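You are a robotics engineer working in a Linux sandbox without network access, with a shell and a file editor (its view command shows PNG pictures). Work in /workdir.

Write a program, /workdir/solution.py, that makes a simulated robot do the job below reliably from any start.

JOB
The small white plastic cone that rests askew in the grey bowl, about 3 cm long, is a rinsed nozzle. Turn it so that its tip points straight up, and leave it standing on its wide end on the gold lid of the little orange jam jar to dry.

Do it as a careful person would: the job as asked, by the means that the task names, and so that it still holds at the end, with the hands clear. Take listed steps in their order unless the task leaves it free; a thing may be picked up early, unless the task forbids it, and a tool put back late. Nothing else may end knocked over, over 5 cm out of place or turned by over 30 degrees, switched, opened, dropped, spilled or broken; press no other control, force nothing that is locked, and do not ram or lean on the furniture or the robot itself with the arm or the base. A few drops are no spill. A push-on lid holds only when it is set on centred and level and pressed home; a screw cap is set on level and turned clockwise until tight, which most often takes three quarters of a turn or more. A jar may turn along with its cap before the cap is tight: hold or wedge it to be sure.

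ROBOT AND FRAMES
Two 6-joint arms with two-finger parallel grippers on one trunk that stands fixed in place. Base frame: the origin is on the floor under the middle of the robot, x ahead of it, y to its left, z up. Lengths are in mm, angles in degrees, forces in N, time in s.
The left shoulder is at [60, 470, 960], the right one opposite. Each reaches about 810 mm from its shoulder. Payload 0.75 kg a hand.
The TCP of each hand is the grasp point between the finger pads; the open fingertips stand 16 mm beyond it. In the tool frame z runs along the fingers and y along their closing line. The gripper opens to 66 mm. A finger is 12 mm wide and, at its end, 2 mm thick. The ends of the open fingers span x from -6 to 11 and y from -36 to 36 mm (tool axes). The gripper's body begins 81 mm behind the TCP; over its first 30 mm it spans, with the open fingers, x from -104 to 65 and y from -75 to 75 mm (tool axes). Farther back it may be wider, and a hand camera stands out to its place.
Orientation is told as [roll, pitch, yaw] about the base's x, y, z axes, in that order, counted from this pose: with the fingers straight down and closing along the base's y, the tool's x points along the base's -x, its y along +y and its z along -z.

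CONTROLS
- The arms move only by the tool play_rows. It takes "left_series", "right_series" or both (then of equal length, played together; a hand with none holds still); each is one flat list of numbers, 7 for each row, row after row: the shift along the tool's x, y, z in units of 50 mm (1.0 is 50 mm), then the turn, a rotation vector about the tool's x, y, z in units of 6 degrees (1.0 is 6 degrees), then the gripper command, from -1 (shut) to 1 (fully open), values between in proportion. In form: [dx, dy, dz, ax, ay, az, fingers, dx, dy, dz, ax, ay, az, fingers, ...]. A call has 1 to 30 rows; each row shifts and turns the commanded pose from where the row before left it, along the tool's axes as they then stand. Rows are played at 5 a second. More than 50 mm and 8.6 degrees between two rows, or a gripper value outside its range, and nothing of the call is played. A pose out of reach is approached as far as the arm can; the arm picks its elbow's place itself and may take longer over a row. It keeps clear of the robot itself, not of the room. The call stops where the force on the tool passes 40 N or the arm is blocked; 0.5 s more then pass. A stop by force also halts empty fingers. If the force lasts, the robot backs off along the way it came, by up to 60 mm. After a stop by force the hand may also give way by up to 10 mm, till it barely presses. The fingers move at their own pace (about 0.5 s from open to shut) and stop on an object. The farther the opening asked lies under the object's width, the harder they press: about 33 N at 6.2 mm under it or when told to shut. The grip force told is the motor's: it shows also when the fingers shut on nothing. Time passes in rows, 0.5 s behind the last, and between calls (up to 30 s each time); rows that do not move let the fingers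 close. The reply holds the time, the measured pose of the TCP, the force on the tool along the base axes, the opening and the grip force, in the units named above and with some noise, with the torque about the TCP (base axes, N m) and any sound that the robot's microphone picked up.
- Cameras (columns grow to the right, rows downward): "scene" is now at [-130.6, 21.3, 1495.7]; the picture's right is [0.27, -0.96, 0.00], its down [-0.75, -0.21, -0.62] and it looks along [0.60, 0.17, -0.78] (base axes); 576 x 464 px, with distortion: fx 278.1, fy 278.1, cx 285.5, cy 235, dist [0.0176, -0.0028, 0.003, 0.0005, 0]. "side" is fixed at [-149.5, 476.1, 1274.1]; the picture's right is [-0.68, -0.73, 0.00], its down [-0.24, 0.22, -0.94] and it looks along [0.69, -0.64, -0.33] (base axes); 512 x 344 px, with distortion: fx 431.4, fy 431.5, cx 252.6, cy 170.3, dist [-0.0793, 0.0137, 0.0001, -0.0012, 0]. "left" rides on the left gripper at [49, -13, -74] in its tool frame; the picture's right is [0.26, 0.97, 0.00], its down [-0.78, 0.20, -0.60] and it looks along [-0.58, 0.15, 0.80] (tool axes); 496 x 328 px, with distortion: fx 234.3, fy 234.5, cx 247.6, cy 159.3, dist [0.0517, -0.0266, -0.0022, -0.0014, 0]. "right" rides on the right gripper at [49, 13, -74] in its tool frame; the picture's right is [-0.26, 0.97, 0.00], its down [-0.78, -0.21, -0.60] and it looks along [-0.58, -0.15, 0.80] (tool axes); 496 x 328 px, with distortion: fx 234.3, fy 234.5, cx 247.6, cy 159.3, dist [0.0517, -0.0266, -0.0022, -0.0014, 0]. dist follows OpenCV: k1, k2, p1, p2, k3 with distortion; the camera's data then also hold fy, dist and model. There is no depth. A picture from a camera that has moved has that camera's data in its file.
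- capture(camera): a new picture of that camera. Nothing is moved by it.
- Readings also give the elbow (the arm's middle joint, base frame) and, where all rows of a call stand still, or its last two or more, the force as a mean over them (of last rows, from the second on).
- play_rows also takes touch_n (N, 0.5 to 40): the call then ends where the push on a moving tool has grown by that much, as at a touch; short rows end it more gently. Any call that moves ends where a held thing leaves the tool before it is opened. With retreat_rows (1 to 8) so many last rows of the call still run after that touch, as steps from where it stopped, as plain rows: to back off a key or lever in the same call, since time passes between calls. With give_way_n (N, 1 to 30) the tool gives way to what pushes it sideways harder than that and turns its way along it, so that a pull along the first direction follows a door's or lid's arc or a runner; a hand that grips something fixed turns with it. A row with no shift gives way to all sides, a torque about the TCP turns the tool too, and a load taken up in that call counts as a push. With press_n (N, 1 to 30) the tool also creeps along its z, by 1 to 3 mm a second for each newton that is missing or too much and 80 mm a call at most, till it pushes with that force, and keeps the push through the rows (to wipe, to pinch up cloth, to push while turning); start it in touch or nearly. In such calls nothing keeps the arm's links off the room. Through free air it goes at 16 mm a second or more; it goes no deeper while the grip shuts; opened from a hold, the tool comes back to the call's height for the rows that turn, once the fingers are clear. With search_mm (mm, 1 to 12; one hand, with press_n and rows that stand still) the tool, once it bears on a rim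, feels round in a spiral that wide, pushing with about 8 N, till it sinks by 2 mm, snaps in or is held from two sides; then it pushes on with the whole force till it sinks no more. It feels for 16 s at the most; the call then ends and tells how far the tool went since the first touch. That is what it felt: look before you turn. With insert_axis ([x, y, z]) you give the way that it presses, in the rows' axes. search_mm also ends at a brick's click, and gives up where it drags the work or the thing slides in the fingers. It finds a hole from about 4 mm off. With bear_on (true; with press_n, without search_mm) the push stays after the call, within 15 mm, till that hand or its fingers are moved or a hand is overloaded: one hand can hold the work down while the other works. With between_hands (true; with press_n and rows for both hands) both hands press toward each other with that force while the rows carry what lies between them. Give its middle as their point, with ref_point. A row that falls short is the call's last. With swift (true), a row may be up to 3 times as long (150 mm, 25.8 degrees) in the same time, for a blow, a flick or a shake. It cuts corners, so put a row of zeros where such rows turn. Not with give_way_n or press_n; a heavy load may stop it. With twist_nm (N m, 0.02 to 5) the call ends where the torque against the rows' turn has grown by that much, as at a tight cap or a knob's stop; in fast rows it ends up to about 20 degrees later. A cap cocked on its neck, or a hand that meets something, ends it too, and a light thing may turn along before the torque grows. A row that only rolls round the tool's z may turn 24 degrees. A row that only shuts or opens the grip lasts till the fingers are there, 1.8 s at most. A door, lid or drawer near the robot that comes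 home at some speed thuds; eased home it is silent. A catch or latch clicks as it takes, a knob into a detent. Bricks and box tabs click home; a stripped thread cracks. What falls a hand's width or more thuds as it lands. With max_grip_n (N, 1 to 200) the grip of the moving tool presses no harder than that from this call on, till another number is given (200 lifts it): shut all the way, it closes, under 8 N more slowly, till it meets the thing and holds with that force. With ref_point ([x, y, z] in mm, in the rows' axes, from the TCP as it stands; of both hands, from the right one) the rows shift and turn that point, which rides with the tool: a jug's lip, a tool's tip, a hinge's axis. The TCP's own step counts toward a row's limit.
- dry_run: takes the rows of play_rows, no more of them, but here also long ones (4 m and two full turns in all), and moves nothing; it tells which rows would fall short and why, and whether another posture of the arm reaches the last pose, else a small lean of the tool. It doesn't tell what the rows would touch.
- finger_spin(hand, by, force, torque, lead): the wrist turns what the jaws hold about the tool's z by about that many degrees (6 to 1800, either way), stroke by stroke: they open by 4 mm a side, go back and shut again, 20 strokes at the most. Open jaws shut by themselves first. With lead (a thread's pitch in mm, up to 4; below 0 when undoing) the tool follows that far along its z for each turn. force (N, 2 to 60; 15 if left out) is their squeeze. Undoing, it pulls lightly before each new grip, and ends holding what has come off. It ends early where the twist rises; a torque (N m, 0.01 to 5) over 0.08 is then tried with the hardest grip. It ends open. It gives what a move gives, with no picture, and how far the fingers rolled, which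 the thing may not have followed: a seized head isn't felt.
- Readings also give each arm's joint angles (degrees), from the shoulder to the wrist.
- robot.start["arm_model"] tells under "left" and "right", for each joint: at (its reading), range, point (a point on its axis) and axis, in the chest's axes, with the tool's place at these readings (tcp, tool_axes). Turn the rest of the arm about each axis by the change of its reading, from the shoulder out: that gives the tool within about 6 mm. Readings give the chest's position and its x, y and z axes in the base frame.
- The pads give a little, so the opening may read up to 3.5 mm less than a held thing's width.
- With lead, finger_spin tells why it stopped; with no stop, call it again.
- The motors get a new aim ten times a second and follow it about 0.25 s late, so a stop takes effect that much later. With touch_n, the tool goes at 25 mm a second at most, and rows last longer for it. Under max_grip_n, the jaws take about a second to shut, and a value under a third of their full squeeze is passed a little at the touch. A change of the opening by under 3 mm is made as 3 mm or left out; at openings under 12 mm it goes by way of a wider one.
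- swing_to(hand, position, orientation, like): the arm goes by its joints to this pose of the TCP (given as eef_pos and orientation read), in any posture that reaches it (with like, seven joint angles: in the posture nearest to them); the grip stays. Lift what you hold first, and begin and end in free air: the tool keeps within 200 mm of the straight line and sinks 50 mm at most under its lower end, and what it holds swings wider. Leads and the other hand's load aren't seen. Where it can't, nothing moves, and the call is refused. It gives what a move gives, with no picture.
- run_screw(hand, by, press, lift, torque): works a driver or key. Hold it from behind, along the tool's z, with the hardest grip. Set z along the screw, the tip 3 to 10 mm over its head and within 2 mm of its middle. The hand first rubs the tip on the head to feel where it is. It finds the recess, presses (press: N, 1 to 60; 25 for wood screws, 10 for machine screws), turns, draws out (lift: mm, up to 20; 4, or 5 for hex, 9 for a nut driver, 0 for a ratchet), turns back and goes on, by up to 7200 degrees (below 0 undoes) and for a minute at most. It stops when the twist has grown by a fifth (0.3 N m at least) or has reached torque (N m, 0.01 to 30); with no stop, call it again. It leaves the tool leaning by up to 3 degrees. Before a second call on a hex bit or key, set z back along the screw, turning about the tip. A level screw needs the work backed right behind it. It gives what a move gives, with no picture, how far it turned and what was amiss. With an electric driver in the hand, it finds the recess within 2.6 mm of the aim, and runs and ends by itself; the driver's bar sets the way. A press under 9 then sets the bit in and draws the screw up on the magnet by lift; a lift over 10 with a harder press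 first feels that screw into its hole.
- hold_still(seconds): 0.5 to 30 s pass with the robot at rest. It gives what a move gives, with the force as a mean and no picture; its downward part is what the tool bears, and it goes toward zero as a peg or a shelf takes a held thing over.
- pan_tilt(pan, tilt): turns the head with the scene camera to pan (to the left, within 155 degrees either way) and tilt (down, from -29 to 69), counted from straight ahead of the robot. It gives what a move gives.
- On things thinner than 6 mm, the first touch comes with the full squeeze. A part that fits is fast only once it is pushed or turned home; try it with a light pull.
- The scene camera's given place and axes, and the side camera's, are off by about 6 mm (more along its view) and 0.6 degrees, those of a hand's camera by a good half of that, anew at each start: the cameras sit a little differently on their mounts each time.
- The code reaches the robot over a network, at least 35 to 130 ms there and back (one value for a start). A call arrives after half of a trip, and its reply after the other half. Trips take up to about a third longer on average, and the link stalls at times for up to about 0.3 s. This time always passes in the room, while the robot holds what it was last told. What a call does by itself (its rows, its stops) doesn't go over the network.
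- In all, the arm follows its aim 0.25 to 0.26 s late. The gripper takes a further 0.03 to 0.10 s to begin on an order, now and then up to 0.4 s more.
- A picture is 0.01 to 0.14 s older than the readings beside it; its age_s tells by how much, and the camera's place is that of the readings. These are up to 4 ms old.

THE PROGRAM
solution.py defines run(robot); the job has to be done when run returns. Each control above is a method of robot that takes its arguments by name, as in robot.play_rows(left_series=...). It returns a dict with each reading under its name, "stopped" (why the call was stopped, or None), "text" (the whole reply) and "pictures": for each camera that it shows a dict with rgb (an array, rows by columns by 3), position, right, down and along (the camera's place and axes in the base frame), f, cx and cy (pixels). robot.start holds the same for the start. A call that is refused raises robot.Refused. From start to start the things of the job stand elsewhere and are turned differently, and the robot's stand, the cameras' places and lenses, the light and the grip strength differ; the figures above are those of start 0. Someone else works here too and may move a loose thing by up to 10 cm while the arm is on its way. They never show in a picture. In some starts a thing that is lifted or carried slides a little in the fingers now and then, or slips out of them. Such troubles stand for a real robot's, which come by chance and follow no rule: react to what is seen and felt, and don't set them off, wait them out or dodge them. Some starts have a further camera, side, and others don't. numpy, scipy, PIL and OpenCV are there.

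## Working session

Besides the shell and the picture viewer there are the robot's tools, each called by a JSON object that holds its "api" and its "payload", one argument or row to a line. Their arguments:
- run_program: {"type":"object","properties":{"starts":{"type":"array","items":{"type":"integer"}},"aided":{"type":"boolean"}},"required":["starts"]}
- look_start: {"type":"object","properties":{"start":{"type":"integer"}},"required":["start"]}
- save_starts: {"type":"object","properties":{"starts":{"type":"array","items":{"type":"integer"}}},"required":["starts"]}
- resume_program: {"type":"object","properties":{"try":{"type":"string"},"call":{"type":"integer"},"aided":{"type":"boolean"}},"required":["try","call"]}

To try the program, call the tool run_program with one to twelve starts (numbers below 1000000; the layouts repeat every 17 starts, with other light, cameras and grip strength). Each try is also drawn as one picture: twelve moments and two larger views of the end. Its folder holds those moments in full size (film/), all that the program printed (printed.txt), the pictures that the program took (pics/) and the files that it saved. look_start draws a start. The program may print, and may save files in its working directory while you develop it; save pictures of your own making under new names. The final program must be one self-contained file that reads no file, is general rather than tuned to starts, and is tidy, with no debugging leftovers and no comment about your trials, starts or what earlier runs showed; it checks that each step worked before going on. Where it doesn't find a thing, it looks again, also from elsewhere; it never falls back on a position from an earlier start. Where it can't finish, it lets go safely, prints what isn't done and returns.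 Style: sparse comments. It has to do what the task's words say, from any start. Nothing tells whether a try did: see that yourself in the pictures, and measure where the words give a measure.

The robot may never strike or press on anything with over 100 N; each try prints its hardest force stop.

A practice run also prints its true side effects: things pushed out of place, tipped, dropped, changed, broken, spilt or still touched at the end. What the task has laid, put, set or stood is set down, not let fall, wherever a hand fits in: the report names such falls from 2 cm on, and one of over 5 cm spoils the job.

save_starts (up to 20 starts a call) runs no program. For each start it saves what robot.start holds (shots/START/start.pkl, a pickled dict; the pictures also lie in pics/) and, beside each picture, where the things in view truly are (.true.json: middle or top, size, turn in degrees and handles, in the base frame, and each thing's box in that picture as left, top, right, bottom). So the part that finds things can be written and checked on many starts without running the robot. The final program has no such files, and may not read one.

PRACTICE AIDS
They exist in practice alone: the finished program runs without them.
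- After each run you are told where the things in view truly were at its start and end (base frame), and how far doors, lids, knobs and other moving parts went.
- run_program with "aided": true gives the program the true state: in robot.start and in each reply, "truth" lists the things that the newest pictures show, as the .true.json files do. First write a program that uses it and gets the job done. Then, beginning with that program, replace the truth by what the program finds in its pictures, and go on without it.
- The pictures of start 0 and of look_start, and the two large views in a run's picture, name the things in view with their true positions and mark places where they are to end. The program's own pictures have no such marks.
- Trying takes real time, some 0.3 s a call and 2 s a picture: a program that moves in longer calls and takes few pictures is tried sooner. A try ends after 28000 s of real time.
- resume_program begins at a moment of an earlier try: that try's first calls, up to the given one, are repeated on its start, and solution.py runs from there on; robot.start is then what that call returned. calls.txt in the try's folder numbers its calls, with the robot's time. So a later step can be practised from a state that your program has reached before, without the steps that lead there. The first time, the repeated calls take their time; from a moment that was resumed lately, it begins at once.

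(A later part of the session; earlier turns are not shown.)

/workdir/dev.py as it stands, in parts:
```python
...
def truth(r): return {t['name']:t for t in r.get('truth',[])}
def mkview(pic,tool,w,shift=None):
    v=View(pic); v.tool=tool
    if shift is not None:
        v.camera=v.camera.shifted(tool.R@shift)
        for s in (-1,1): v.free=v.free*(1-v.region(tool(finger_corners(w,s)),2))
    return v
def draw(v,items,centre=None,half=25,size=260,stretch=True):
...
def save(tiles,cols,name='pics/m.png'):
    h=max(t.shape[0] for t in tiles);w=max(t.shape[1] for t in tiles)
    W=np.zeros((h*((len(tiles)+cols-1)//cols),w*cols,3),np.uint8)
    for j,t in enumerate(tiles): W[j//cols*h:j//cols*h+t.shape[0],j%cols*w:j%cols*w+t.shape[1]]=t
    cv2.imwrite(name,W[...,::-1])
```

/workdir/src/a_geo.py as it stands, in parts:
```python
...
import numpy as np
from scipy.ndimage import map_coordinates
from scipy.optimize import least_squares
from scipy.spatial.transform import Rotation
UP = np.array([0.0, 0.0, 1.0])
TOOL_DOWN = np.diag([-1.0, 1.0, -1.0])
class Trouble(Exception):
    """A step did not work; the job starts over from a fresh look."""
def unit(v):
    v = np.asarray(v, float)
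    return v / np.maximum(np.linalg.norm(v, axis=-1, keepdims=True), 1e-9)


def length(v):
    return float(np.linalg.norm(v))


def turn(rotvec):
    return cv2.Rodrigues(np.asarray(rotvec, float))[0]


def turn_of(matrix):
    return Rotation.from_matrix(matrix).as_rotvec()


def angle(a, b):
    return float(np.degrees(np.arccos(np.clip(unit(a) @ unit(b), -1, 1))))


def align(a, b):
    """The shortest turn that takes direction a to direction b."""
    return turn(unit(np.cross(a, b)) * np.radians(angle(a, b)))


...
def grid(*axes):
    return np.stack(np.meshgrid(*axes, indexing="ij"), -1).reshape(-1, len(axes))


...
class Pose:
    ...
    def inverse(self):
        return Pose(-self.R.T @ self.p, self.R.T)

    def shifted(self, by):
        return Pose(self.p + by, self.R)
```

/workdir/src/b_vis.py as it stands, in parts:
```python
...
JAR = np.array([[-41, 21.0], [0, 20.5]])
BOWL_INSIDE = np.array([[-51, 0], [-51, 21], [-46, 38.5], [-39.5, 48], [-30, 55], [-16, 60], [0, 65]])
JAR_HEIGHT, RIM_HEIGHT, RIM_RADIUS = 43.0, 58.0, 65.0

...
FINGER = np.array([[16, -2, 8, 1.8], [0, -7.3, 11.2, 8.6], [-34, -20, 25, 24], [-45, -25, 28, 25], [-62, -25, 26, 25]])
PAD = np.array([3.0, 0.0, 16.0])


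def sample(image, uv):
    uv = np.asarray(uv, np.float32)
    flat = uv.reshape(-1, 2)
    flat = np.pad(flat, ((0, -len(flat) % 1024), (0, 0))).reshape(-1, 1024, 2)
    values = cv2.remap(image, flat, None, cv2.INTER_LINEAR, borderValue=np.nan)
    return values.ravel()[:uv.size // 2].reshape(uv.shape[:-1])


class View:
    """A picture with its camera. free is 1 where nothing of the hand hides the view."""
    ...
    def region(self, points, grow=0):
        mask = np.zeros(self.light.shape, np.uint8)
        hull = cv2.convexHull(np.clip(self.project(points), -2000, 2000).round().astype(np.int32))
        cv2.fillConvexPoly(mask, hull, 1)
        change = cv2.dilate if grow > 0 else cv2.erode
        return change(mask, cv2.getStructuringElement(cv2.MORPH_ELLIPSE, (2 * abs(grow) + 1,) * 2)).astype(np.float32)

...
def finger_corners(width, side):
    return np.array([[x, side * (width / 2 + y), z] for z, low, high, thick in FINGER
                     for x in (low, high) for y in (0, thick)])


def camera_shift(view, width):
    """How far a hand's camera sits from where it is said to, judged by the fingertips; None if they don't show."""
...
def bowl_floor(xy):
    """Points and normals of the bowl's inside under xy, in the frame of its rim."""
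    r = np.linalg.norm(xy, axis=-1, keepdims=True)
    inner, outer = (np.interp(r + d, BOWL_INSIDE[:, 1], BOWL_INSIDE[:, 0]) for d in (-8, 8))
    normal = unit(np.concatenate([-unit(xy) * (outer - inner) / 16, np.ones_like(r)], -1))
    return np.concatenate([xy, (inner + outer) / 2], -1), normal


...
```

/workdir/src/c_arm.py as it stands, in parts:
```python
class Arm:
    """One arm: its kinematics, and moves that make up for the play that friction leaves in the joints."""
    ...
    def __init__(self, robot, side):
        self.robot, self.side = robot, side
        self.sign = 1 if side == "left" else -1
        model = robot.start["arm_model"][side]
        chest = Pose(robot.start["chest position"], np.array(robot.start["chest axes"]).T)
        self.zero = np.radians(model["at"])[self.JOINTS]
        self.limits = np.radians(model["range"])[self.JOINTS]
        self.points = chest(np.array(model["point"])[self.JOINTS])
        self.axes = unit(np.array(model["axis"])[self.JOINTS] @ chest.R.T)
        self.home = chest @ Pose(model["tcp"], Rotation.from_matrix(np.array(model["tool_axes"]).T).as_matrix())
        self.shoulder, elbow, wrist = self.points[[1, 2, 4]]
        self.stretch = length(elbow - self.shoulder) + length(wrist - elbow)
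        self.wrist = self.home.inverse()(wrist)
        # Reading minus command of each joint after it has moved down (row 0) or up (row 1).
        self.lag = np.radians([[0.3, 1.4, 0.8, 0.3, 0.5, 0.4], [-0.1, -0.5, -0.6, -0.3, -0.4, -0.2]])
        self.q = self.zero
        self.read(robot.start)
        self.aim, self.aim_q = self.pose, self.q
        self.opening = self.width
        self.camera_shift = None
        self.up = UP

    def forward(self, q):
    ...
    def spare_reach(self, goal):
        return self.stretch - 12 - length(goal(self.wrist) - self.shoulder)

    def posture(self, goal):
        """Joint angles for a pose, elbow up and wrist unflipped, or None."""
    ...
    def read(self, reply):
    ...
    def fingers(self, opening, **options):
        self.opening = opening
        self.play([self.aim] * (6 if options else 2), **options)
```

View /workdir/start0/pics/000_scene.png

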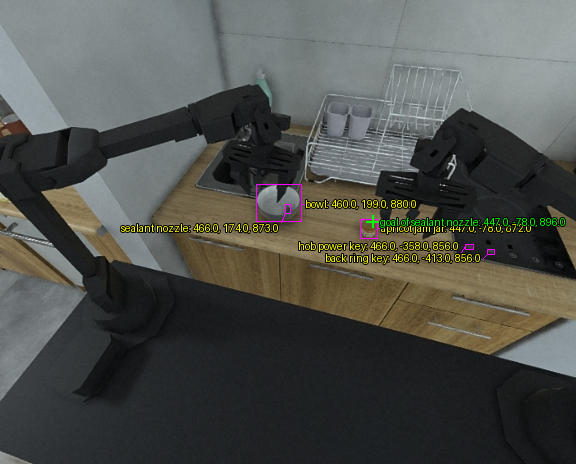

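```bash
cd /workdir && cat > t8.py <<'E'
from dev import *
s,log=pickle.load(open('runs/004_start15/log.pkl','rb'))
tiles=[]
shift=None
for k,(side,p,R,w,caps) in enumerate(log):
    if side!='left': continue
    tool=Pose(p,R)
    v=mkview(caps[0]['pictures'][side],tool,w)
    sh=camera_shift(v,w); print(k,w,sh, {n:(t['centre'],t.get('tilt')) for n,t in truth(caps[0]).items()}, list(caps[0].keys()))
    if shift is None: shift=sh
    v=mkview(caps[0]['pictures'][side],tool,w,shift)
    tiles.append(draw(v,[(tool(finger_corners(w,s)),(255,0,0)) for s in (-1,1)],size=496))
    print({k:(v if not hasattr(v,'shape') or v.size<10 else v.shape) for k,v in caps[0]['pictures'][side].items()})
save(tiles,3)
E
python t8.py; cat runs/004_start15/calls.txt | head -30
```

```text
0 38.0 [-1.7  0.   0.4] {'sealant nozzle': ([366.0, 192.0, 873.0], 16), 'apricot jam jar': ([346.0, 56.0, 872.0], 0), 'bowl': ([360.0, 217.0, 880.0], 0), 'front ring key': ([366.0, -418.0, 856.0], None), 'back ring key': ([366.0, -363.0, 856.0], None), 'hob power key': ([366.0, -308.0, 856.0], None), 'drip tray': ([703.0, -12.0, 869.0], 0), 'dish rack': ([703.0, -12.0, 988.0], 0), 'cutlery drawer': ([438.0, -377.0, 712.0], None)} ['stopped', 'text', 'taken', 'truth', 'pictures']
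{'position': array([271.3, 182.6, 963.3]), 'right': array([-0.5,  0.8, -0.4]), 'down': array([0.3, 0.5, 0.8]), 'along': array([ 0.8,  0.2, -0.5]), 'f': 234.3, 'cx': 247.6, 'cy': 159.3, 'fy': 234.5, 'dist': array([ 0.1, -0. , -0. , -0. ,  0. ]), 'model': 'radial', 'age_s': 0.031, 'rgb': (328, 496, 3)}
1 38.0 [-1.5  0.1  0.3] {'sealant nozzle': ([366.0, 192.0, 873.0], 16), 'apricot jam jar': ([346.0, 56.0, 872.0], 0), 'bowl': ([360.0, 217.0, 880.0], 0), 'front ring key': ([366.0, -418.0, 856.0], None), 'back ring key': ([366.0, -363.0, 856.0], None), 'hob power key': ([366.0, -308.0, 856.0], None), 'drip tray': ([703.0, -12.0, 869.0], 0), 'dish rack': ([703.0, -12.0, 988.0], 0), 'cutlery drawer': ([438.0, -377.0, 712.0], None), 'cutlery cup': ([788.0, 100.0, 948.0], 0)} ['stopped', 'text', 'taken', 'truth', 'pictures']
{'position': array([280.7, 176.6, 944.4]), 'right': array([-0.5,  0.8, -0.4]), 'down': array([0.3, 0.5, 0.8]), 'along': array([ 0.8,  0.2, -0.5]), 'f': 234.3, 'cx': 247.6, 'cy': 159.3, 'fy': 234.5, 'dist': array([ 0.1, -0. , -0. , -0. ,  0. ]), 'model': 'radial', 'age_s': 0.053, 'rgb': (328, 496, 3)}
2 38.0 [-1.6  0.3  0. ] {'sealant nozzle': ([366.0, 189.0, 873.0], 11), 'apricot jam jar': ([346.0, 56.0, 872.0], 0), 'bowl': ([359.0, 213.0, 882.0], 4), 'front ring key': ([366.0, -418.0, 856.0], None), 'back ring key': ([366.0, -363.0, 856.0], None), 'hob power key': ([366.0, -308.0, 856.0], None), 'drip tray': ([703.0, -12.0, 869.0], 0), 'dish rack': ([703.0, -12.0, 988.0], 0), 'cutlery drawer': ([438.0, -377.0, 712.0], None), 'cutlery cup': ([788.0, 100.0, 948.0], 0)} ['stopped', 'text', 'taken', 'truth', 'pictures']
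{'position': array([290.7, 173.4, 929.4]), 'right': array([-0.5,  0.8, -0.4]), 'down': array([0.3, 0.5, 0.8]), 'along': array([ 0.8,  0.2, -0.5]), 'f': 234.3, 'cx': 247.6, 'cy': 159.3, 'fy': 234.5, 'dist': array([ 0.1, -0. , -0. , -0. ,  0. ]), 'model': 'radial', 'age_s': 0.049, 'rgb': (328, 496, 3)}
3 17.2 None {'sealant nozzle': ([366.0, 191.0, 873.0], 14), 'apricot jam jar': ([346.0, 56.0, 872.0], 0), 'bowl': ([359.0, 215.0, 880.0], 0), 'front ring key': ([366.0, -418.0, 856.0], None), 'back ring key': ([366.0, -363.0, 856.0], None), 'hob power key': ([366.0, -308.0, 856.0], None), 'drip tray': ([703.0, -12.0, 869.0], 0), 'dish rack': ([703.0, -12.0, 988.0], 0), 'cutlery drawer': ([438.0, -377.0, 712.0], None), 'cutlery cup': ([788.0, 100.0, 948.0], 0)} ['stopped', 'text', 'taken', 'truth', 'pictures']
{'position': array([288.3, 174.2, 925.9]), 'right': array([-0.5,  0.8, -0.4]), 'down': array([0.3, 0.5, 0.8]), 'along': array([ 0.8,  0.2, -0.5]), 'f': 234.3, 'cx': 247.6, 'cy': 159.3, 'fy': 234.5, 'dist': array([ 0.1, -0. , -0. , -0. ,  0. ]), 'model': 'radial', 'age_s': 0.04, 'rgb': (328, 496, 3)}
4 17.2 None {'sealant nozzle': ([366.0, 191.0, 942.0], 14), 'apricot jam jar': ([346.0, 56.0, 872.0], 0), 'bowl': ([359.0, 215.0, 880.0], 0), 'front ring key': ([366.0, -418.0, 856.0], None), 'back ring key': ([366.0, -363.0, 856.0], None), 'hob power key': ([366.0, -308.0, 856.0], None), 'dish rack': ([703.0, -12.0, 988.0], 0), 'drip tray': ([703.0, -12.0, 869.0], 0), 'cutlery drawer': ([438.0, -377.0, 712.0], None), 'cutlery cup': ([788.0, 100.0, 948.0], 0)} ['stopped', 'text', 'taken', 'truth', 'pictures']
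{'position': array([289.3, 174.1, 995.6]), 'right': array([-0.5,  0.8, -0.4]), 'down': array([0.3, 0.5, 0.8]), 'along': array([ 0.8,  0.2, -0.5]), 'f': 234.3, 'cx': 247.6, 'cy': 159.3, 'fy': 234.5, 'dist': array([ 0.1, -0. , -0. , -0. ,  0. ]), 'model': 'radial', 'age_s': 0.033, 'rgb': (328, 496, 3)}
5 17.2 None {'sealant nozzle': ([330.0, 54.0, 987.0], 4), 'apricot jam jar': ([346.0, 56.0, 872.0], 0), 'bowl': ([359.0, 215.0, 880.0], 0), 'front ring key': ([366.0, -418.0, 856.0], None), 'back ring key': ([366.0, -363.0, 856.0], None), 'hob power key': ([366.0, -308.0, 856.0], None), 'dish rack': ([703.0, -12.0, 988.0], 0), 'drip tray': ([703.0, -12.0, 869.0], 0), 'cutlery drawer': ([438.0, -377.0, 712.0], None)} ['stopped', 'text', 'taken', 'truth', 'pictures']
{'position': array([ 256.3,   85.1, 1037.8]), 'right': array([ 0.3,  1. , -0.1]), 'down': array([ 0.5, -0.1,  0.9]), 'along': array([ 0.8, -0.3, -0.5]), 'f': 234.3, 'cx': 247.6, 'cy': 159.3, 'fy': 234.5, 'dist': array([ 0.1, -0. , -0. , -0. ,  0. ]), 'model': 'radial', 'age_s': 0.032, 'rgb': (328, 496, 3)}
1 5.0 s play_rows
2 6.2 s play_rows
3 8.8 s play_rows
4 10.4 s play_rows
5 11.8 s play_rows
6 13.2 s play_rows
7 14.5 s play_rows
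8 15.7 s play_rows
9 16.9 s play_rows
10 18.1 s play_rows
11 19.4 s play_rows
12 20.6 s play_rows
13 21.9 s play_rows
14 23.1 s play_rows
15 24.3 s play_rows
16 25.6 s play_rows
17 26.8 s play_rows
18 28.0 s play_rows
19 29.2 s play_rows
20 34.7 s play_rows
21 35.9 s play_rows
22 37.1 s play_rows
23 38.6 s play_rows
24 38.7 s capture
25 40.3 s play_rows
26 41.5 s play_rows
27 41.7 s capture
28 43.1 s play_rows
29 44.4 s play_rows
30 45.6 s play_rows
```

View /workdir/pics/m.png

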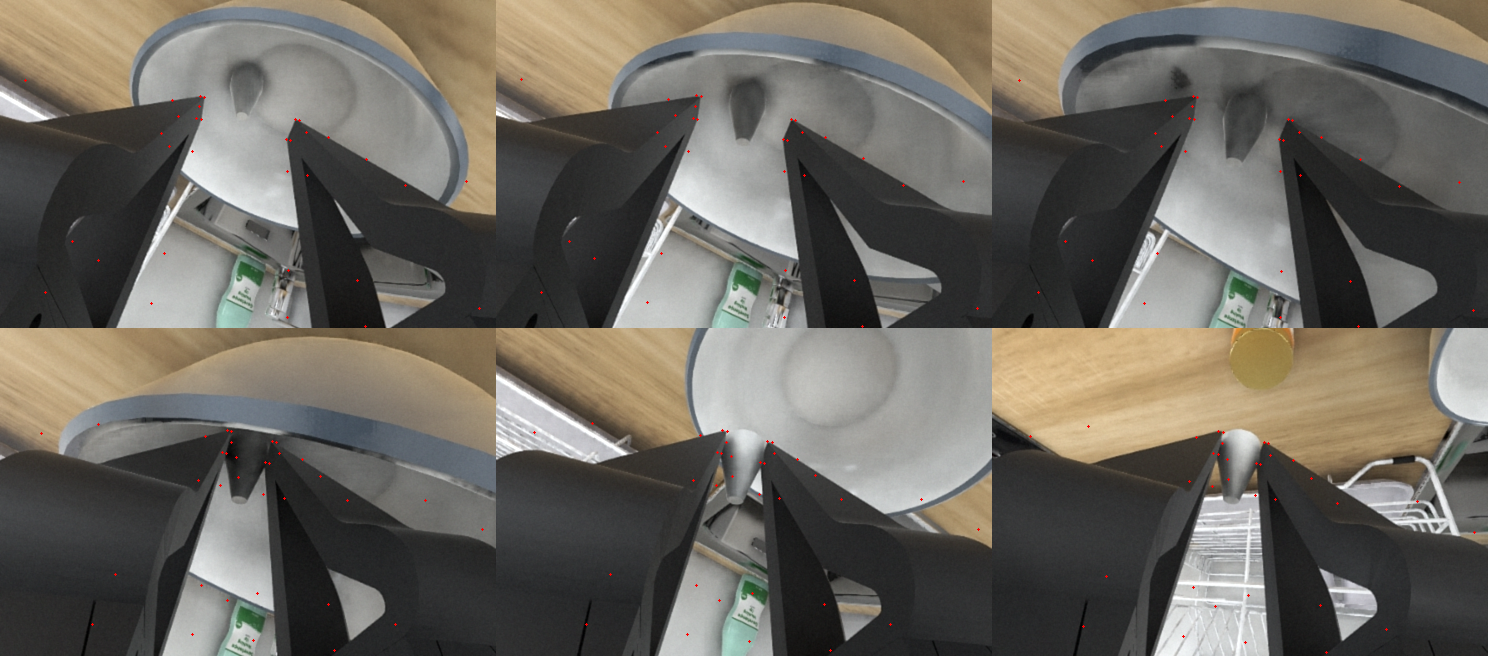

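```bash
cd /workdir && sed -n '/^def run/,$p' runs/003_start1/solution.py; python - <<'E'
from dev import *
s=pickle.load(open('shots/0/start.pkl','rb'))
print(s['arm_model']['left']['range']); print(s.keys())
for st in range(17):
    T={t['name']:t for t in json.load(open(f'shots/{st}/pics/000_scene.true.json'))['things']}
    s=pickle.load(open(f'shots/{st}/start.pkl','rb'))
    print(st,[(T[n]['centre'],T[n]['size']) for n in ('bowl','apricot jam jar') if n in T],T['sealant nozzle']['size'],T.get('dish rack',{}).get('centre'),list(s['pictures']))
print(T['dish rack'])
E
```

```text
def run(robot):
    s=robot.start
    T={t['name']:t for t in s['truth']}
    n=np.array(T['sealant nozzle']['centre']); jar=np.array(T['apricot jam jar']['centre']); bowl=np.array(T['bowl']['centre'])
    h='left' if n[1]>100 else 'right'; o='right' if h=='left' else 'left'
    sg=1 if h=='left' else -1
    p,R=pose(s,o)
    robot.play_rows(**{o+'_series':rows(p,R,np.array([330,-sg*450,1120.]),R,1)})
    p,R=pose(s,h)
    log=[]
    def go(p1,R1,g=1,cap=True,**kw):
        nonlocal p,R
        r=robot.play_rows(**{h+'_series':rows(p,R,p1,R1,g)+[0,0,0,0,0,0,g]},**kw)
        p,R=p1,R1
        c=robot.capture(camera=h) if cap else None
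        log.append((p,R,r,c))
        return r
    sh=np.array([60,sg*470,960.])
    def ori(at,dyaw,lean):
        d=at-sh; yaw=np.degrees(np.arctan2(d[1],d[0]))
        return rv(np.radians([0,0,yaw]))@rv(np.radians([0,-lean,0]))@rv(np.radians([0,0,dyaw]))@R0
    def view(at,dyaw,lean,dist,g=1):
        Rr=ori(at,dyaw,lean); al=np.array([-.58,.15*sg,.8]); al=unit(al+[.15,0,.1])
        cam=at-Rr@al*dist
        go(cam-Rr@[49,-13*sg,-74],Rr,g)
    b=bowl+[0,0,10]
    view(b,0,0,230); view(b,0,0,190); view(b,40,0,190); view(b,-40,0,190); view(b,0,20,200); view(b,30,20,200);view(b,0,-15,190)
    Rr=ori(n,0,10)
    go(n+[0,0,70],Rr,.2); go(n+[0,0,50],Rr,.2); go(n+[0,0,38],Rr,.2)
    rng=np.random.default_rng(1)
    for i in range(14): go(n+[0,0,55]+rng.uniform(-10,10,3),Rr,.2,cap=False)
    go(n+[0,0,120],Rr,1,cap=False)
    j=jar+[0,0,21]
    view(j,0,25,220); view(j,0,25,170,-.5); view(j,30,25,140,-.5)
    pickle.dump((s,h,log),open('log.pkl','wb'))
[[-175.0, 175.0], [-104.0, 70.0], [0.0, 0.0], [2.0, 178.0], [-175.0, 175.0], [-105.0, 126.0], [-175.0, 175.0]]
dict_keys(['stopped', 'text', 'time_s', 'left_eef_pos', 'left_orientation', 'left_contact_force', 'left_ft_torque', 'left_gripper_width', 'left_finger_force', 'left_joint angles', 'left_elbow', 'right_eef_pos', 'right_orientation', 'right_contact_force', 'right_ft_torque', 'right_gripper_width', 'right_finger_force', 'right_joint angles', 'right_elbow', 'chest position', 'chest axes', 'head pan, tilt', 'pictures', 'arm_model'])
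0 [([460.0, 199.0, 880.0], [136.0, 133.0, 59.0]), ([447.0, -78.0, 872.0], [42.0, 42.0, 43.0])] [18.0, 18.0, 28.0] None ['scene', 'right', 'left', 'side']
1 [([410.0, 244.0, 880.0], [136.0, 133.0, 59.0]), ([462.0, 74.0, 872.0], [42.0, 42.0, 43.0])] [18.0, 18.0, 28.0] None ['scene', 'right', 'left', 'side']
2 [([410.0, 227.0, 880.0], [136.0, 133.0, 59.0]), ([394.0, 55.0, 872.0], [42.0, 42.0, 43.0])] [18.0, 18.0, 28.0] None ['scene', 'right', 'left', 'side']
3 [([460.0, -89.0, 880.0], [136.0, 133.0, 59.0]), ([501.0, -196.0, 872.0], [42.0, 42.0, 43.0])] [18.0, 18.0, 28.0] None ['scene', 'right', 'left', 'side']
4 [([360.0, 13.0, 880.0], [136.0, 133.0, 59.0]), ([261.0, -155.0, 872.0], [42.0, 42.0, 43.0])] [18.0, 18.0, 28.0] [703.0, 38.0, 988.0] ['scene', 'right', 'left', 'side']
5 [([460.0, -59.0, 880.0], [136.0, 133.0, 59.0]), ([355.0, -118.0, 872.0], [42.0, 42.0, 43.0])] [18.0, 18.0, 28.0] None ['scene', 'right', 'left', 'side']
6 [([420.0, 90.0, 880.0], [136.0, 133.0, 59.0]), ([392.0, -34.0, 872.0], [42.0, 42.0, 43.0])] [18.0, 18.0, 28.0] None ['scene', 'right', 'left', 'side']
7 [([410.0, 63.0, 880.0], [136.0, 133.0, 59.0]), ([349.0, -80.0, 872.0], [42.0, 42.0, 43.0])] [18.0, 18.0, 28.0] None ['scene', 'right', 'left', 'side']
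8 [([460.0, 190.0, 880.0], [136.0, 133.0, 59.0]), ([483.0, 51.0, 872.0], [42.0, 42.0, 43.0])] [18.0, 18.0, 28.0] None ['scene', 'right', 'left', 'side']
9 [([410.0, 208.0, 880.0], [136.0, 133.0, 59.0]), ([456.0, 77.0, 872.0], [42.0, 42.0, 43.0])] [18.0, 18.0, 28.0] None ['scene', 'right', 'left', 'side']
10 [([360.0, 256.0, 880.0], [136.0, 133.0, 59.0]), ([262.0, -20.0, 872.0], [42.0, 42.0, 43.0])] [18.0, 18.0, 28.0] [703.0, -12.0, 988.0] ['scene', 'right', 'left', 'side']
11 [([410.0, 290.0, 880.0], [136.0, 133.0, 59.0]), ([453.0, 137.0, 872.0], [42.0, 42.0, 43.0])] [18.0, 18.0, 28.0] None ['scene', 'right', 'left', 'side']
12 [([460.0, -63.0, 880.0], [136.0, 133.0, 59.0]), ([368.0, -200.0, 872.0], [42.0, 42.0, 43.0])] [18.0, 18.0, 28.0] None ['scene', 'right', 'left', 'side']
13 [([410.0, 23.0, 880.0], [136.0, 133.0, 59.0]), ([384.0, -159.0, 872.0], [42.0, 42.0, 43.0])] [18.0, 18.0, 28.0] None ['scene', 'right', 'left', 'side']
14 [([360.0, -93.0, 880.0], [136.0, 133.0, 59.0]), ([290.0, -210.0, 872.0], [42.0, 42.0, 43.0])] [18.0, 18.0, 28.0] None ['scene', 'right', 'left', 'side']
15 [([360.0, 217.0, 880.0], [136.0, 133.0, 59.0]), ([346.0, 56.0, 872.0], [42.0, 42.0, 43.0])] [18.0, 18.0, 28.0] [703.0, -12.0, 988.0] ['scene', 'right', 'left', 'side']
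16 [([460.0, 228.0, 880.0], [136.0, 133.0, 59.0]), ([474.0, 48.0, 872.0], [42.0, 42.0, 43.0])] [18.0, 18.0, 28.0] None ['scene', 'right', 'left', 'side']Traceback (most recent call last):
  File "<stdin>", line 8, in <module>
KeyError: 'dish rack'
```

```bash
cd /workdir && python - <<'E'
import re
p='src/a_geo.py'; s=open(p).read()
s=s.replace("from scipy.ndimage import map_coordinates\n","")
s=s.replace('''def turn_of(matrix):''','''def swivel(heading, lean=0.0):
    """A turn by heading about z, of a frame whose z leans back by lean (degrees)."""
    return turn(np.radians(heading) * UP) @ turn([0, -np.radians(lean), 0])


def turn_of(matrix):''')
open(p,'w').write(s)
p='src/b_vis.py'; s=open(p).read()
s=s.replace('''JAR_HEIGHT, RIM''','''BOWL_OUTSIDE = np.array([[1, 66], [0, 69], [-35, 61], [-58, 35], [-58, 0]])
JAR_HEIGHT, RIM''')
s=s.replace('''PAD = np.array([3.0, 0.0, 16.0])
''','''# The rest of the left hand, as boxes: rail, camera, bracket and wrist.
BODY = np.array([[[-32, 32], [-76, 76], [-115, -70]], [[30, 66], [-35, 9], [-100, -64]],
                 [[-104, 0], [-28, 28], [-152, -100]], [[-35, 35], [-35, 35], [-240, -115]]])
PAD = np.array([3.0, 0.0, 13.5])
GRIP_HEIGHT = 6.5
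''')
open(p,'w').write(s)
E
cat > src/d_plan.py <<'E'


def bowl_gaps():
    """Distance from the bowl's wall, as a picture over height and radius with two pixels to the millimetre."""
    wall = np.round(2 * (np.vstack([BOWL_INSIDE, BOWL_OUTSIDE]) + [100, 0])).astype(np.int32)
    solid = cv2.fillPoly(np.zeros((400, 400), np.uint8), [wall], 1)
    return (cv2.distanceTransform(1 - solid, cv2.DIST_L2, 0) - cv2.distanceTransform(solid, cv2.DIST_L2, 0)) / 2


BOWL_GAPS = bowl_gaps()


class Surroundings:
    """Counter, bowl and jar. The slacks allow for a thing that was not seen from where the hand is."""

    def __init__(self, counter, rim, lid, rim_slack, lid_slack):
        self.counter, self.rim, self.lid = counter.inverse(), rim.inverse(), lid.inverse()
        self.rim_slack, self.lid_slack = rim_slack, lid_slack

    def gap(self, points):
        b, j = self.rim(points), self.lid(points)
        bowl = sample(BOWL_GAPS, (2 * np.c_[b[:, 2] + 100, np.hypot(b[:, 0], b[:, 1])]).clip(0, 398))
        jar = np.maximum(j[:, 2], np.hypot(j[:, 0], j[:, 1]) - JAR[0, 1])
        return np.min([self.counter(points)[:, 2], bowl - self.rim_slack, jar - self.lid_slack], 0)


def hand_points(arm, width):
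    """Points all over the hand, and the room that each should have."""
    parts = [grid(*(np.linspace(a, b, int((b - a) / 12) + 2) for a, b in box)) * [1, arm.sign, 1] for box in BODY]
    for z in np.linspace(FINGER[0, 0], FINGER[-1, 0], 21):
        low, high, thick = (np.interp(-z, -FINGER[:, 0], column) for column in FINGER.T[1:])
        ys = [side * (width / 2 + y) for side in (-1, 1) for y in (0, thick)]
        parts.append(grid(np.linspace(low, high, 3), ys, [z]))
    points = np.vstack(parts)
    return points, 0.07 * (FINGER[0, 0] - points[:, 2])


def grip(lean):
    """The nozzle's pose in the hand when the fingers lean from its axis by this angle."""
    R = (swivel(0, lean) @ TOOL_DOWN).T
    return Pose(PAD - GRIP_HEIGHT * R[:, 2], R)


def backed(tool, by):
    """The pose from which the hand comes in, half along its fingers and half from above."""
    above = unit(UP - tool.R[:, 1] * tool.R[2, 1])
    return tool.shifted(by * unit(above - tool.R[:, 2]))


def rate_pose(arm, tool, hand, things):
    """How well the hand can work at this pose; -inf where it can't."""
    points, room = hand
    if arm.spare_reach(tool) < 0:
        return -np.inf
    gap = min((things.gap(backed(tool, by)(points)) - room).min() for by in (0, 15, 35))
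    q = arm.posture(tool) if gap > -2 else None
    if q is None or arm.posture(backed(tool, 60)) is None:
        return -np.inf
    ahead = tool(points) - tool.p
    overhang = ahead[ahead[:, 2] < 110, 0].max()
    roll, pitch, spin = np.degrees(q[3:])
    strain = (roll / 60) ** 2 + (spin / 100) ** 2 + max(0, 30 - pitch, pitch - 100) / 5
    return 2 * min(gap, 2) + min(arm.spare_reach(tool), 40) / 15 - strain - max(0, overhang - 35) / 10


def plan_place(arm, held, spot, things, near=None):
    """The best hand pose that stands the held nozzle on a spot, and its rating; near is a pose to stay close to."""
    hand = hand_points(arm, RELEASE)
    out = spot.p - arm.shoulder
    heading = np.degrees(np.arctan2(out[1], out[0]))
    pinch = unit(held.inverse().R[:, 1] * [1, 1, 0])
    upright = align(pinch, [0, 1, 0]) if pinch[1] > -0.9 else swivel(180)
    fits = []
    for tilt in (0, -6, 6, -12, 12, -18, 18, -24, 24):
        if fits and max(fit[1] for fit in fits) > GOOD_POSE - abs(tilt) / 2:
            break
        for by in np.arange(-180, 180, 15):
            nozzle = Pose(9 * np.sin(np.radians(abs(tilt))) * UP, swivel(heading + by, tilt) @ upright)
            tool = spot @ nozzle @ held.inverse()
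            change = 0 if near is None else np.degrees(length(turn_of(tool.R @ near.R.T)))
            fits.append((tool, rate_pose(arm, tool, hand, things) - abs(tilt) / 2 - change / 30))
    return max(fits, key=lambda fit: fit[1])


def plan_picks(arm, nozzle, things):
    """For each lean of the fingers, the best hand pose that takes the nozzle: (lean, pose, rating)."""
    hand = hand_points(arm, OPENING)
    standing = nozzle.R[2, 2] > 0.6
    if standing:
        leans, frames = range(10, 51, 8), [nozzle @ Pose(R=swivel(a)) for a in range(0, 360, 15)]
    else:
        across = unit(np.cross(UP, nozzle.R[:, 2]))
        level = Pose(nozzle.p, np.c_[np.cross(across, nozzle.R[:, 2]), across, nozzle.R[:, 2]])
        leans = [side * a for side in (1, -1) for a in range(58, 115, 8)]
        frames = [level @ Pose(R=swivel(a + b)) for a in (0, 180) for b in (-12, 0, 12)]
    picks = []
    for lean in leans:
        tools = [frame @ grip(lean).inverse() for frame in frames]
        ratings = [rate_pose(arm, tool, hand, things) + sight(arm, tool, nozzle, things) for tool in tools]
        if max(ratings) > -np.inf:
            picks.append((lean, tools[np.argmax(ratings)], max(ratings)))
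    return picks


def sight(arm, tool, nozzle, things):
    """A penalty where the rim would hide the nozzle from the hand's camera on the way in."""
    eye = backed(tool, NEAR)(arm.mount.p)
    line = eye + np.linspace(0, 0.75, 24)[:, None] * (nozzle(GRIP_HEIGHT * UP) - eye)
    return min(things.gap(line).min() - 6, 0) / 4
E
python - <<'E'
p='/workdir/src/b_vis.py'; s=open(p).read()
s=s.replace('''GRIP_HEIGHT = 6.5
''','''GRIP_HEIGHT = 6.5
OPENING, RELEASE = 30, 40
FAR, NEAR = 62, 26
GOOD_POSE = 4.5
''')
open(p,'w').write(s)
p='/workdir/src/c_arm.py'; s=open(p).read()
s=s.replace('''        self.camera_shift = None
        self.up = UP
''','''        self.mount = self.pose.inverse() @ View(robot.start["pictures"][side]).camera
        self.shifts = []
''')
s+='''
    def look(self):
        view = View(self.robot.capture(camera=self.side)["pictures"][self.side])
        view.tool = view.camera @ self.mount.inverse()
        if len(self.shifts) < 5 and self.width > OPENING - 3:
            self.shifts += [shift for shift in [camera_shift(view, self.width)] if shift is not None]
        if self.shifts:
            view.camera = view.camera.shifted(view.tool.R @ np.median(self.shifts, 0))
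        for side in (-1, 1):
            view.free *= 1 - view.region(view.tool(finger_corners(self.width, side)), 2)
        return view

    def looking_at(self, target, distance, roll=0):
        """A pose from which the hand's camera sees the target between and ahead of the fingers."""
        out = target - self.shoulder
        for lean in (0, 10, 20, 30, 40, 50):
            R = swivel(np.degrees(np.arctan2(out[1], out[0])), lean) @ swivel(roll) @ TOOL_DOWN
            pose = Pose(target - R @ (self.mount.p + distance * unit([-0.42, 0.14 * self.sign, 0.9])), R)
            if self.spare_reach(pose) > 10 and self.posture(pose) is not None:
                return pose
        raise Trouble(f"the {self.side} hand cannot look there")
'''
open(p,'w').write(s)
E
cat > t9.py <<'E'
from dev import *
class Rb: pass
for st in range(17):
    s=pickle.load(open(f'shots/{st}/start.pkl','rb')); rb=Rb(); rb.start=s
    T={t['name']:t for t in json.load(open(f'shots/{st}/pics/000_scene.true.json'))['things']}
    b=np.array(T['bowl']['centre'])+[0,0,28.]; j=np.array(T['apricot jam jar']['centre'])+[0,0,21.]
    arms=[Arm(rb,h) for h in ('left','right')]
    arm=min(arms,key=lambda a:max(length((b-a.shoulder)[:2])+40,length((j-a.shoulder)[:2])))
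    p,n=bowl_floor(np.array([7.,-28.])); noz=Pose(b+p,align(UP,n))
    t=time.time()
    W=Surroundings(Pose(b-58*UP),Pose(b),Pose(j),0,12); W2=Surroundings(Pose(j-43*UP),Pose(b),Pose(j),15,0)
    out=[]
    for lean,tool,r in plan_picks(arm,noz,W):
        pl,r2=plan_place(arm,grip(lean),Pose(j),W2)
        pts,room=hand_points(arm,OPENING)
        hd=lambda t:np.degrees(np.arctan2(t.R[1,2],t.R[0,2]))
        out.append('%d: %.1f(g%.1f h%d) %.1f(r%d h%d)'%(lean,r,(W.gap(tool(pts))-room).min(),hd(tool),r2,arm.spare_reach(pl),hd(pl)))
    print(st,arm.side,' | '.join(out),'%.1fs'%(time.time()-t))
E
python t9.py
```

```text
0 left 10: 1.6(g0.7 h-52) -5.8(r3 h-39) | 18: 1.7(g-0.4 h-33) -2.2(r10 h-39) 0.2s
1 left 10: 1.5(g0.7 h-52) 5.5(r32 h0) | 18: 1.5(g-0.4 h-25) 6.5(r63 h-14) 0.2s
2 left 10: 1.6(g0.7 h-52) 5.7(r63 h-6) | 18: 1.5(g-0.4 h-25) 6.4(r93 h-21) 0.3s
3 right 10: 2.1(g1.7 h-54) 3.1(r68 h-28) | 18: 1.6(g-0.4 h-25) 5.3(r115 h31) 0.2s
4 right 10: 1.1(g1.7 h-54) 5.6(r205 h-2) | 18: 1.4(g-0.4 h-25) 6.2(r232 h12) 0.2s
5 right 10: 0.7(g1.7 h-54) 5.7(r132 h5) | 18: 1.6(g-0.4 h-25) 6.4(r163 h20) 0.2s
6 left 10: 1.5(g0.7 h-52) 1.2(r19 h-26) | 18: 1.4(g-0.4 h-33) 4.9(r25 h-26) 0.2s
7 left 10: 1.5(g0.7 h-52) -1.6(r21 h-32) | 18: 1.4(g-0.4 h-33) 2.3(r15 h-47) 0.2s
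8 left 10: 1.6(g0.7 h-52) 2.7(r27 h-14) | 18: 1.7(g-0.4 h-33) 6.1(r33 h-14) 0.2s
9 left 10: 1.6(g0.7 h-52) 5.9(r39 h0) | 18: 1.4(g-0.4 h-25) 6.5(r69 h-14) 0.2s
10 left 10: 1.5(g0.7 h-52) 5.4(r58 h-7) | 18: 1.0(g-0.4 h-25) 6.1(r72 h-7) 0.3s
11 left 10: 1.5(g0.7 h-52) 5.7(r79 h4) | 18: 1.2(g-0.4 h-25) 6.5(r110 h-10) 0.3s
12 right 10: 0.9(g1.7 h-54) 5.7(r179 h-3) | 18: 1.6(g-0.4 h-25) 6.4(r209 h11) 0.2s
13 right 18: -0.9(g-0.6 h-16) 6.4(r172 h13) 0.1s
14 right 10: 2.4(g1.7 h-54) 5.7(r236 h3) | 18: 1.5(g-0.4 h-25) 6.4(r266 h18) 0.3s
15 left 10: 1.6(g0.7 h-52) 5.5(r84 h4) | 18: 1.3(g-0.4 h-25) 6.3(r111 h-10) 0.3s
16 left 10: 1.6(g0.7 h-52) 3.0(r15 h-30) | 18: 1.6(g-0.4 h-25) 6.3(r37 h-15) 0.2s
```

```bash
cd /workdir && cat > t10.py <<'E'
from dev import *
class Rb: pass
s=pickle.load(open(f'shots/0/start.pkl','rb')); rb=Rb(); rb.start=s
b=np.array([460,199,908.]); j=np.array([447,-78,893.])
arm=Arm(rb,'left')
p,n=bowl_floor(np.array([7.,-28.])); noz=Pose(b+p,align(UP,n)); print(p,n,noz(14*UP))
W=Surroundings(Pose(b-58*UP),Pose(b),Pose(j),0,12)
pts,room=hand_points(arm,OPENING)
for lean in (18,26,34):
  for a in range(-90,91,15):
    tool=noz@Pose(R=swivel(a))@grip(lean).inverse()
    g=W.gap(tool(pts)); k=(g-room).argmin(); far=pts[:,2]<-63; k2=np.where(far,g-room,99).argmin()
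    print(lean,a,'abs lean %.0f'%angle(-tool.R[:,2],UP),pts[k],'%.1f'%g[k],pts[k2],'%.1f'%g[k2],'%.1f'%sight(arm,tool,noz,W),arm.spare_reach(tool)//1)
s,log=pickle.load(open('runs/004_start15/log.pkl','rb'))
E
python t10.py; cp runs/004_start15/log.pkl /tmp/l.pkl; python - <<'E'
from dev import *
s,log=pickle.load(open('runs/004_start15/log.pkl','rb'))
for k,(side,p,R,w,caps) in enumerate(log): print(k,side,[list(c['pictures']) for c in caps])
ims=[log[k][4][0]['pictures']['right']['rgb'] for k in (6,7,8,9)]
save([cv2.resize(np.array(i),None,fx=1.5,fy=1.5,interpolation=cv2.INTER_CUBIC) for i in ims],2)
E
```

```text
[  7.  -28.  -48.7] [-0.1  0.3  1. ] [466.1 174.7 872.7]
18 -90 abs lean 34 [ 57. -24. -64.] -2.5 [ 57. -24. -64.] -2.5 0.0 151.0
18 -75 abs lean 34 [ 57.   9. -73.] -1.8 [ 57.   9. -73.] -1.8 0.0 165.0
18 -60 abs lean 33 [ 57.   9. -73.] -1.6 [ 57.   9. -73.] -1.6 0.0 175.0
18 -45 abs lean 33 [ 57. -13. -64.] -1.9 [ 57. -13. -64.] -1.9 0.0 181.0
18 -30 abs lean 31 [ 57.   9. -64.] -2.2 [ 57.   9. -64.] -2.2 0.0 183.0
18 -15 abs lean 29 [ 57.   9. -64.] 0.1 [ 57.   9. -64.] 0.1 0.0 179.0
18 0 abs lean 27 [ 8.  16.8 16. ] -0.4 [ 57.   9. -64.] 6.0 0.0 171.0
18 15 abs lean 24 [ 23.7 -37.6 -30.8] 2.9 [ 32.   52.6 -70. ] 10.4 0.0 160.0
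18 30 abs lean 20 [ 22.1 -35.8 -26.9] 2.4 [ 21.3  64.3 -70. ] 14.9 0.0 145.0
18 45 abs lean 17 [ 22.1 -35.8 -26.9] 2.2 [ 21.3  64.3 -70. ] 20.1 0.0 129.0
18 60 abs lean 13 [ 22.1 -35.8 -26.9] 2.2 [ 10.7  64.3 -70. ] 25.3 0.0 113.0
18 75 abs lean 9 [ 22.1 -35.8 -26.9] 2.3 [ 39.   9. -64.] 29.4 0.0 97.0
18 90 abs lean 5 [ 23.7 -37.6 -30.8] 3.1 [ 39.   9. -64.] 31.5 0.0 83.0
26 -90 abs lean 42 [ 48. -13. -73.] -2.3 [ 48. -13. -73.] -2.3 0.0 163.0
26 -75 abs lean 42 [ 48.   9. -73.] -2.4 [ 48.   9. -73.] -2.4 0.0 183.0
26 -60 abs lean 41 [ 48.  -2. -73.] -2.5 [ 48.  -2. -73.] -2.5 0.0 199.0
26 -45 abs lean 40 [ 48. -13. -64.] -2.5 [ 48. -13. -64.] -2.5 0.0 208.0
26 -30 abs lean 39 [ 48.  -2. -64.] -2.5 [ 48.  -2. -64.] -2.5 0.0 211.0
26 -15 abs lean 36 [ 48.   9. -64.] -0.8 [ 48.   9. -64.] -0.8 0.0 205.0
26 0 abs lean 33 [ 25.2 -39.1 -34.7] -2.1 [ 32.   40.9 -70. ] 1.5 0.0 193.0
26 15 abs lean 30 [ 23.7 -37.6 -30.8] -1.9 [ 32.   40.9 -70. ] 6.3 0.0 175.0
26 30 abs lean 26 [ 22.1 -35.8 -26.9] -2.3 [ 32.   40.9 -70. ] 11.8 0.0 154.0
26 45 abs lean 22 [ 22.1 -35.8 -26.9] -1.6 [ 39.   9. -64.] 16.6 0.0 130.0
26 60 abs lean 18 [ 27.3  39.8 -42.5] -1.0 [ 39.   9. -64.] 21.1 0.0 107.0
26 75 abs lean 14 [ 26.3  39.4 -38.6] -2.0 [ 39.   9. -64.] 24.6 0.0 85.0
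26 90 abs lean 11 [ 22.1 -35.8 -26.9] -2.4 [ 30.   9. -64.] 27.0 0.0 65.0
34 -90 abs lean 49 [ 32.  -17.5 -81.2] -2.4 [ 32.  -17.5 -81.2] -2.4 -2.0 172.0
34 -75 abs lean 50 [ 32.   17.5 -81.2] -2.2 [ 32.   17.5 -81.2] -2.2 -2.0 199.0
34 -60 abs lean 49 [ 32.   17.5 -81.2] -2.4 [ 32.   17.5 -81.2] -2.4 -1.8 220.0
34 -45 abs lean 48 [ 32.    5.8 -81.2] -1.8 [ 32.    5.8 -81.2] -1.8 -2.0 233.0
34 -30 abs lean 46 [ 39.  -2. -64.] -2.5 [ 39.  -2. -64.] -2.5 -1.5 236.0
34 -15 abs lean 44 [ 32.   29.2 -70. ] -2.0 [ 32.   29.2 -70. ] -2.0 -1.2 229.0
34 0 abs lean 40 [ 32.   17.5 -70. ] -1.5 [ 32.   17.5 -70. ] -1.5 -0.9 212.0
34 15 abs lean 37 [ 26.5  40.  -58.1] -2.4 [ 30.   9. -64.] 1.7 -0.7 188.0
34 30 abs lean 33 [ 27.8  40.  -46.4] -2.6 [ 30.   9. -64.] 7.0 -0.6 160.0
34 45 abs lean 29 [ 26.3  39.4 -38.6] -2.6 [ 30.   9. -64.] 12.2 -0.6 130.0
34 60 abs lean 25 [ 26.3 -15.  -38.6] -2.0 [ 30.   9. -64.] 16.8 -0.7 100.0
34 75 abs lean 21 [ 27.3  15.  -42.5] -1.7 [ 30.   9. -64.] 20.4 -0.7 72.0
34 90 abs lean 19 [ 26.3  15.  -38.6] -1.9 [ 30.   9. -64.] 22.9 -0.7 47.0
0 left [['left']]
1 left [['left']]
2 left [['left']]
3 left [['left']]
4 left [['left']]
5 left [['left']]
6 right [['right'], ['side']]
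7 right [['right'], ['side']]
8 right [['right']]
9 right [['right']]
```

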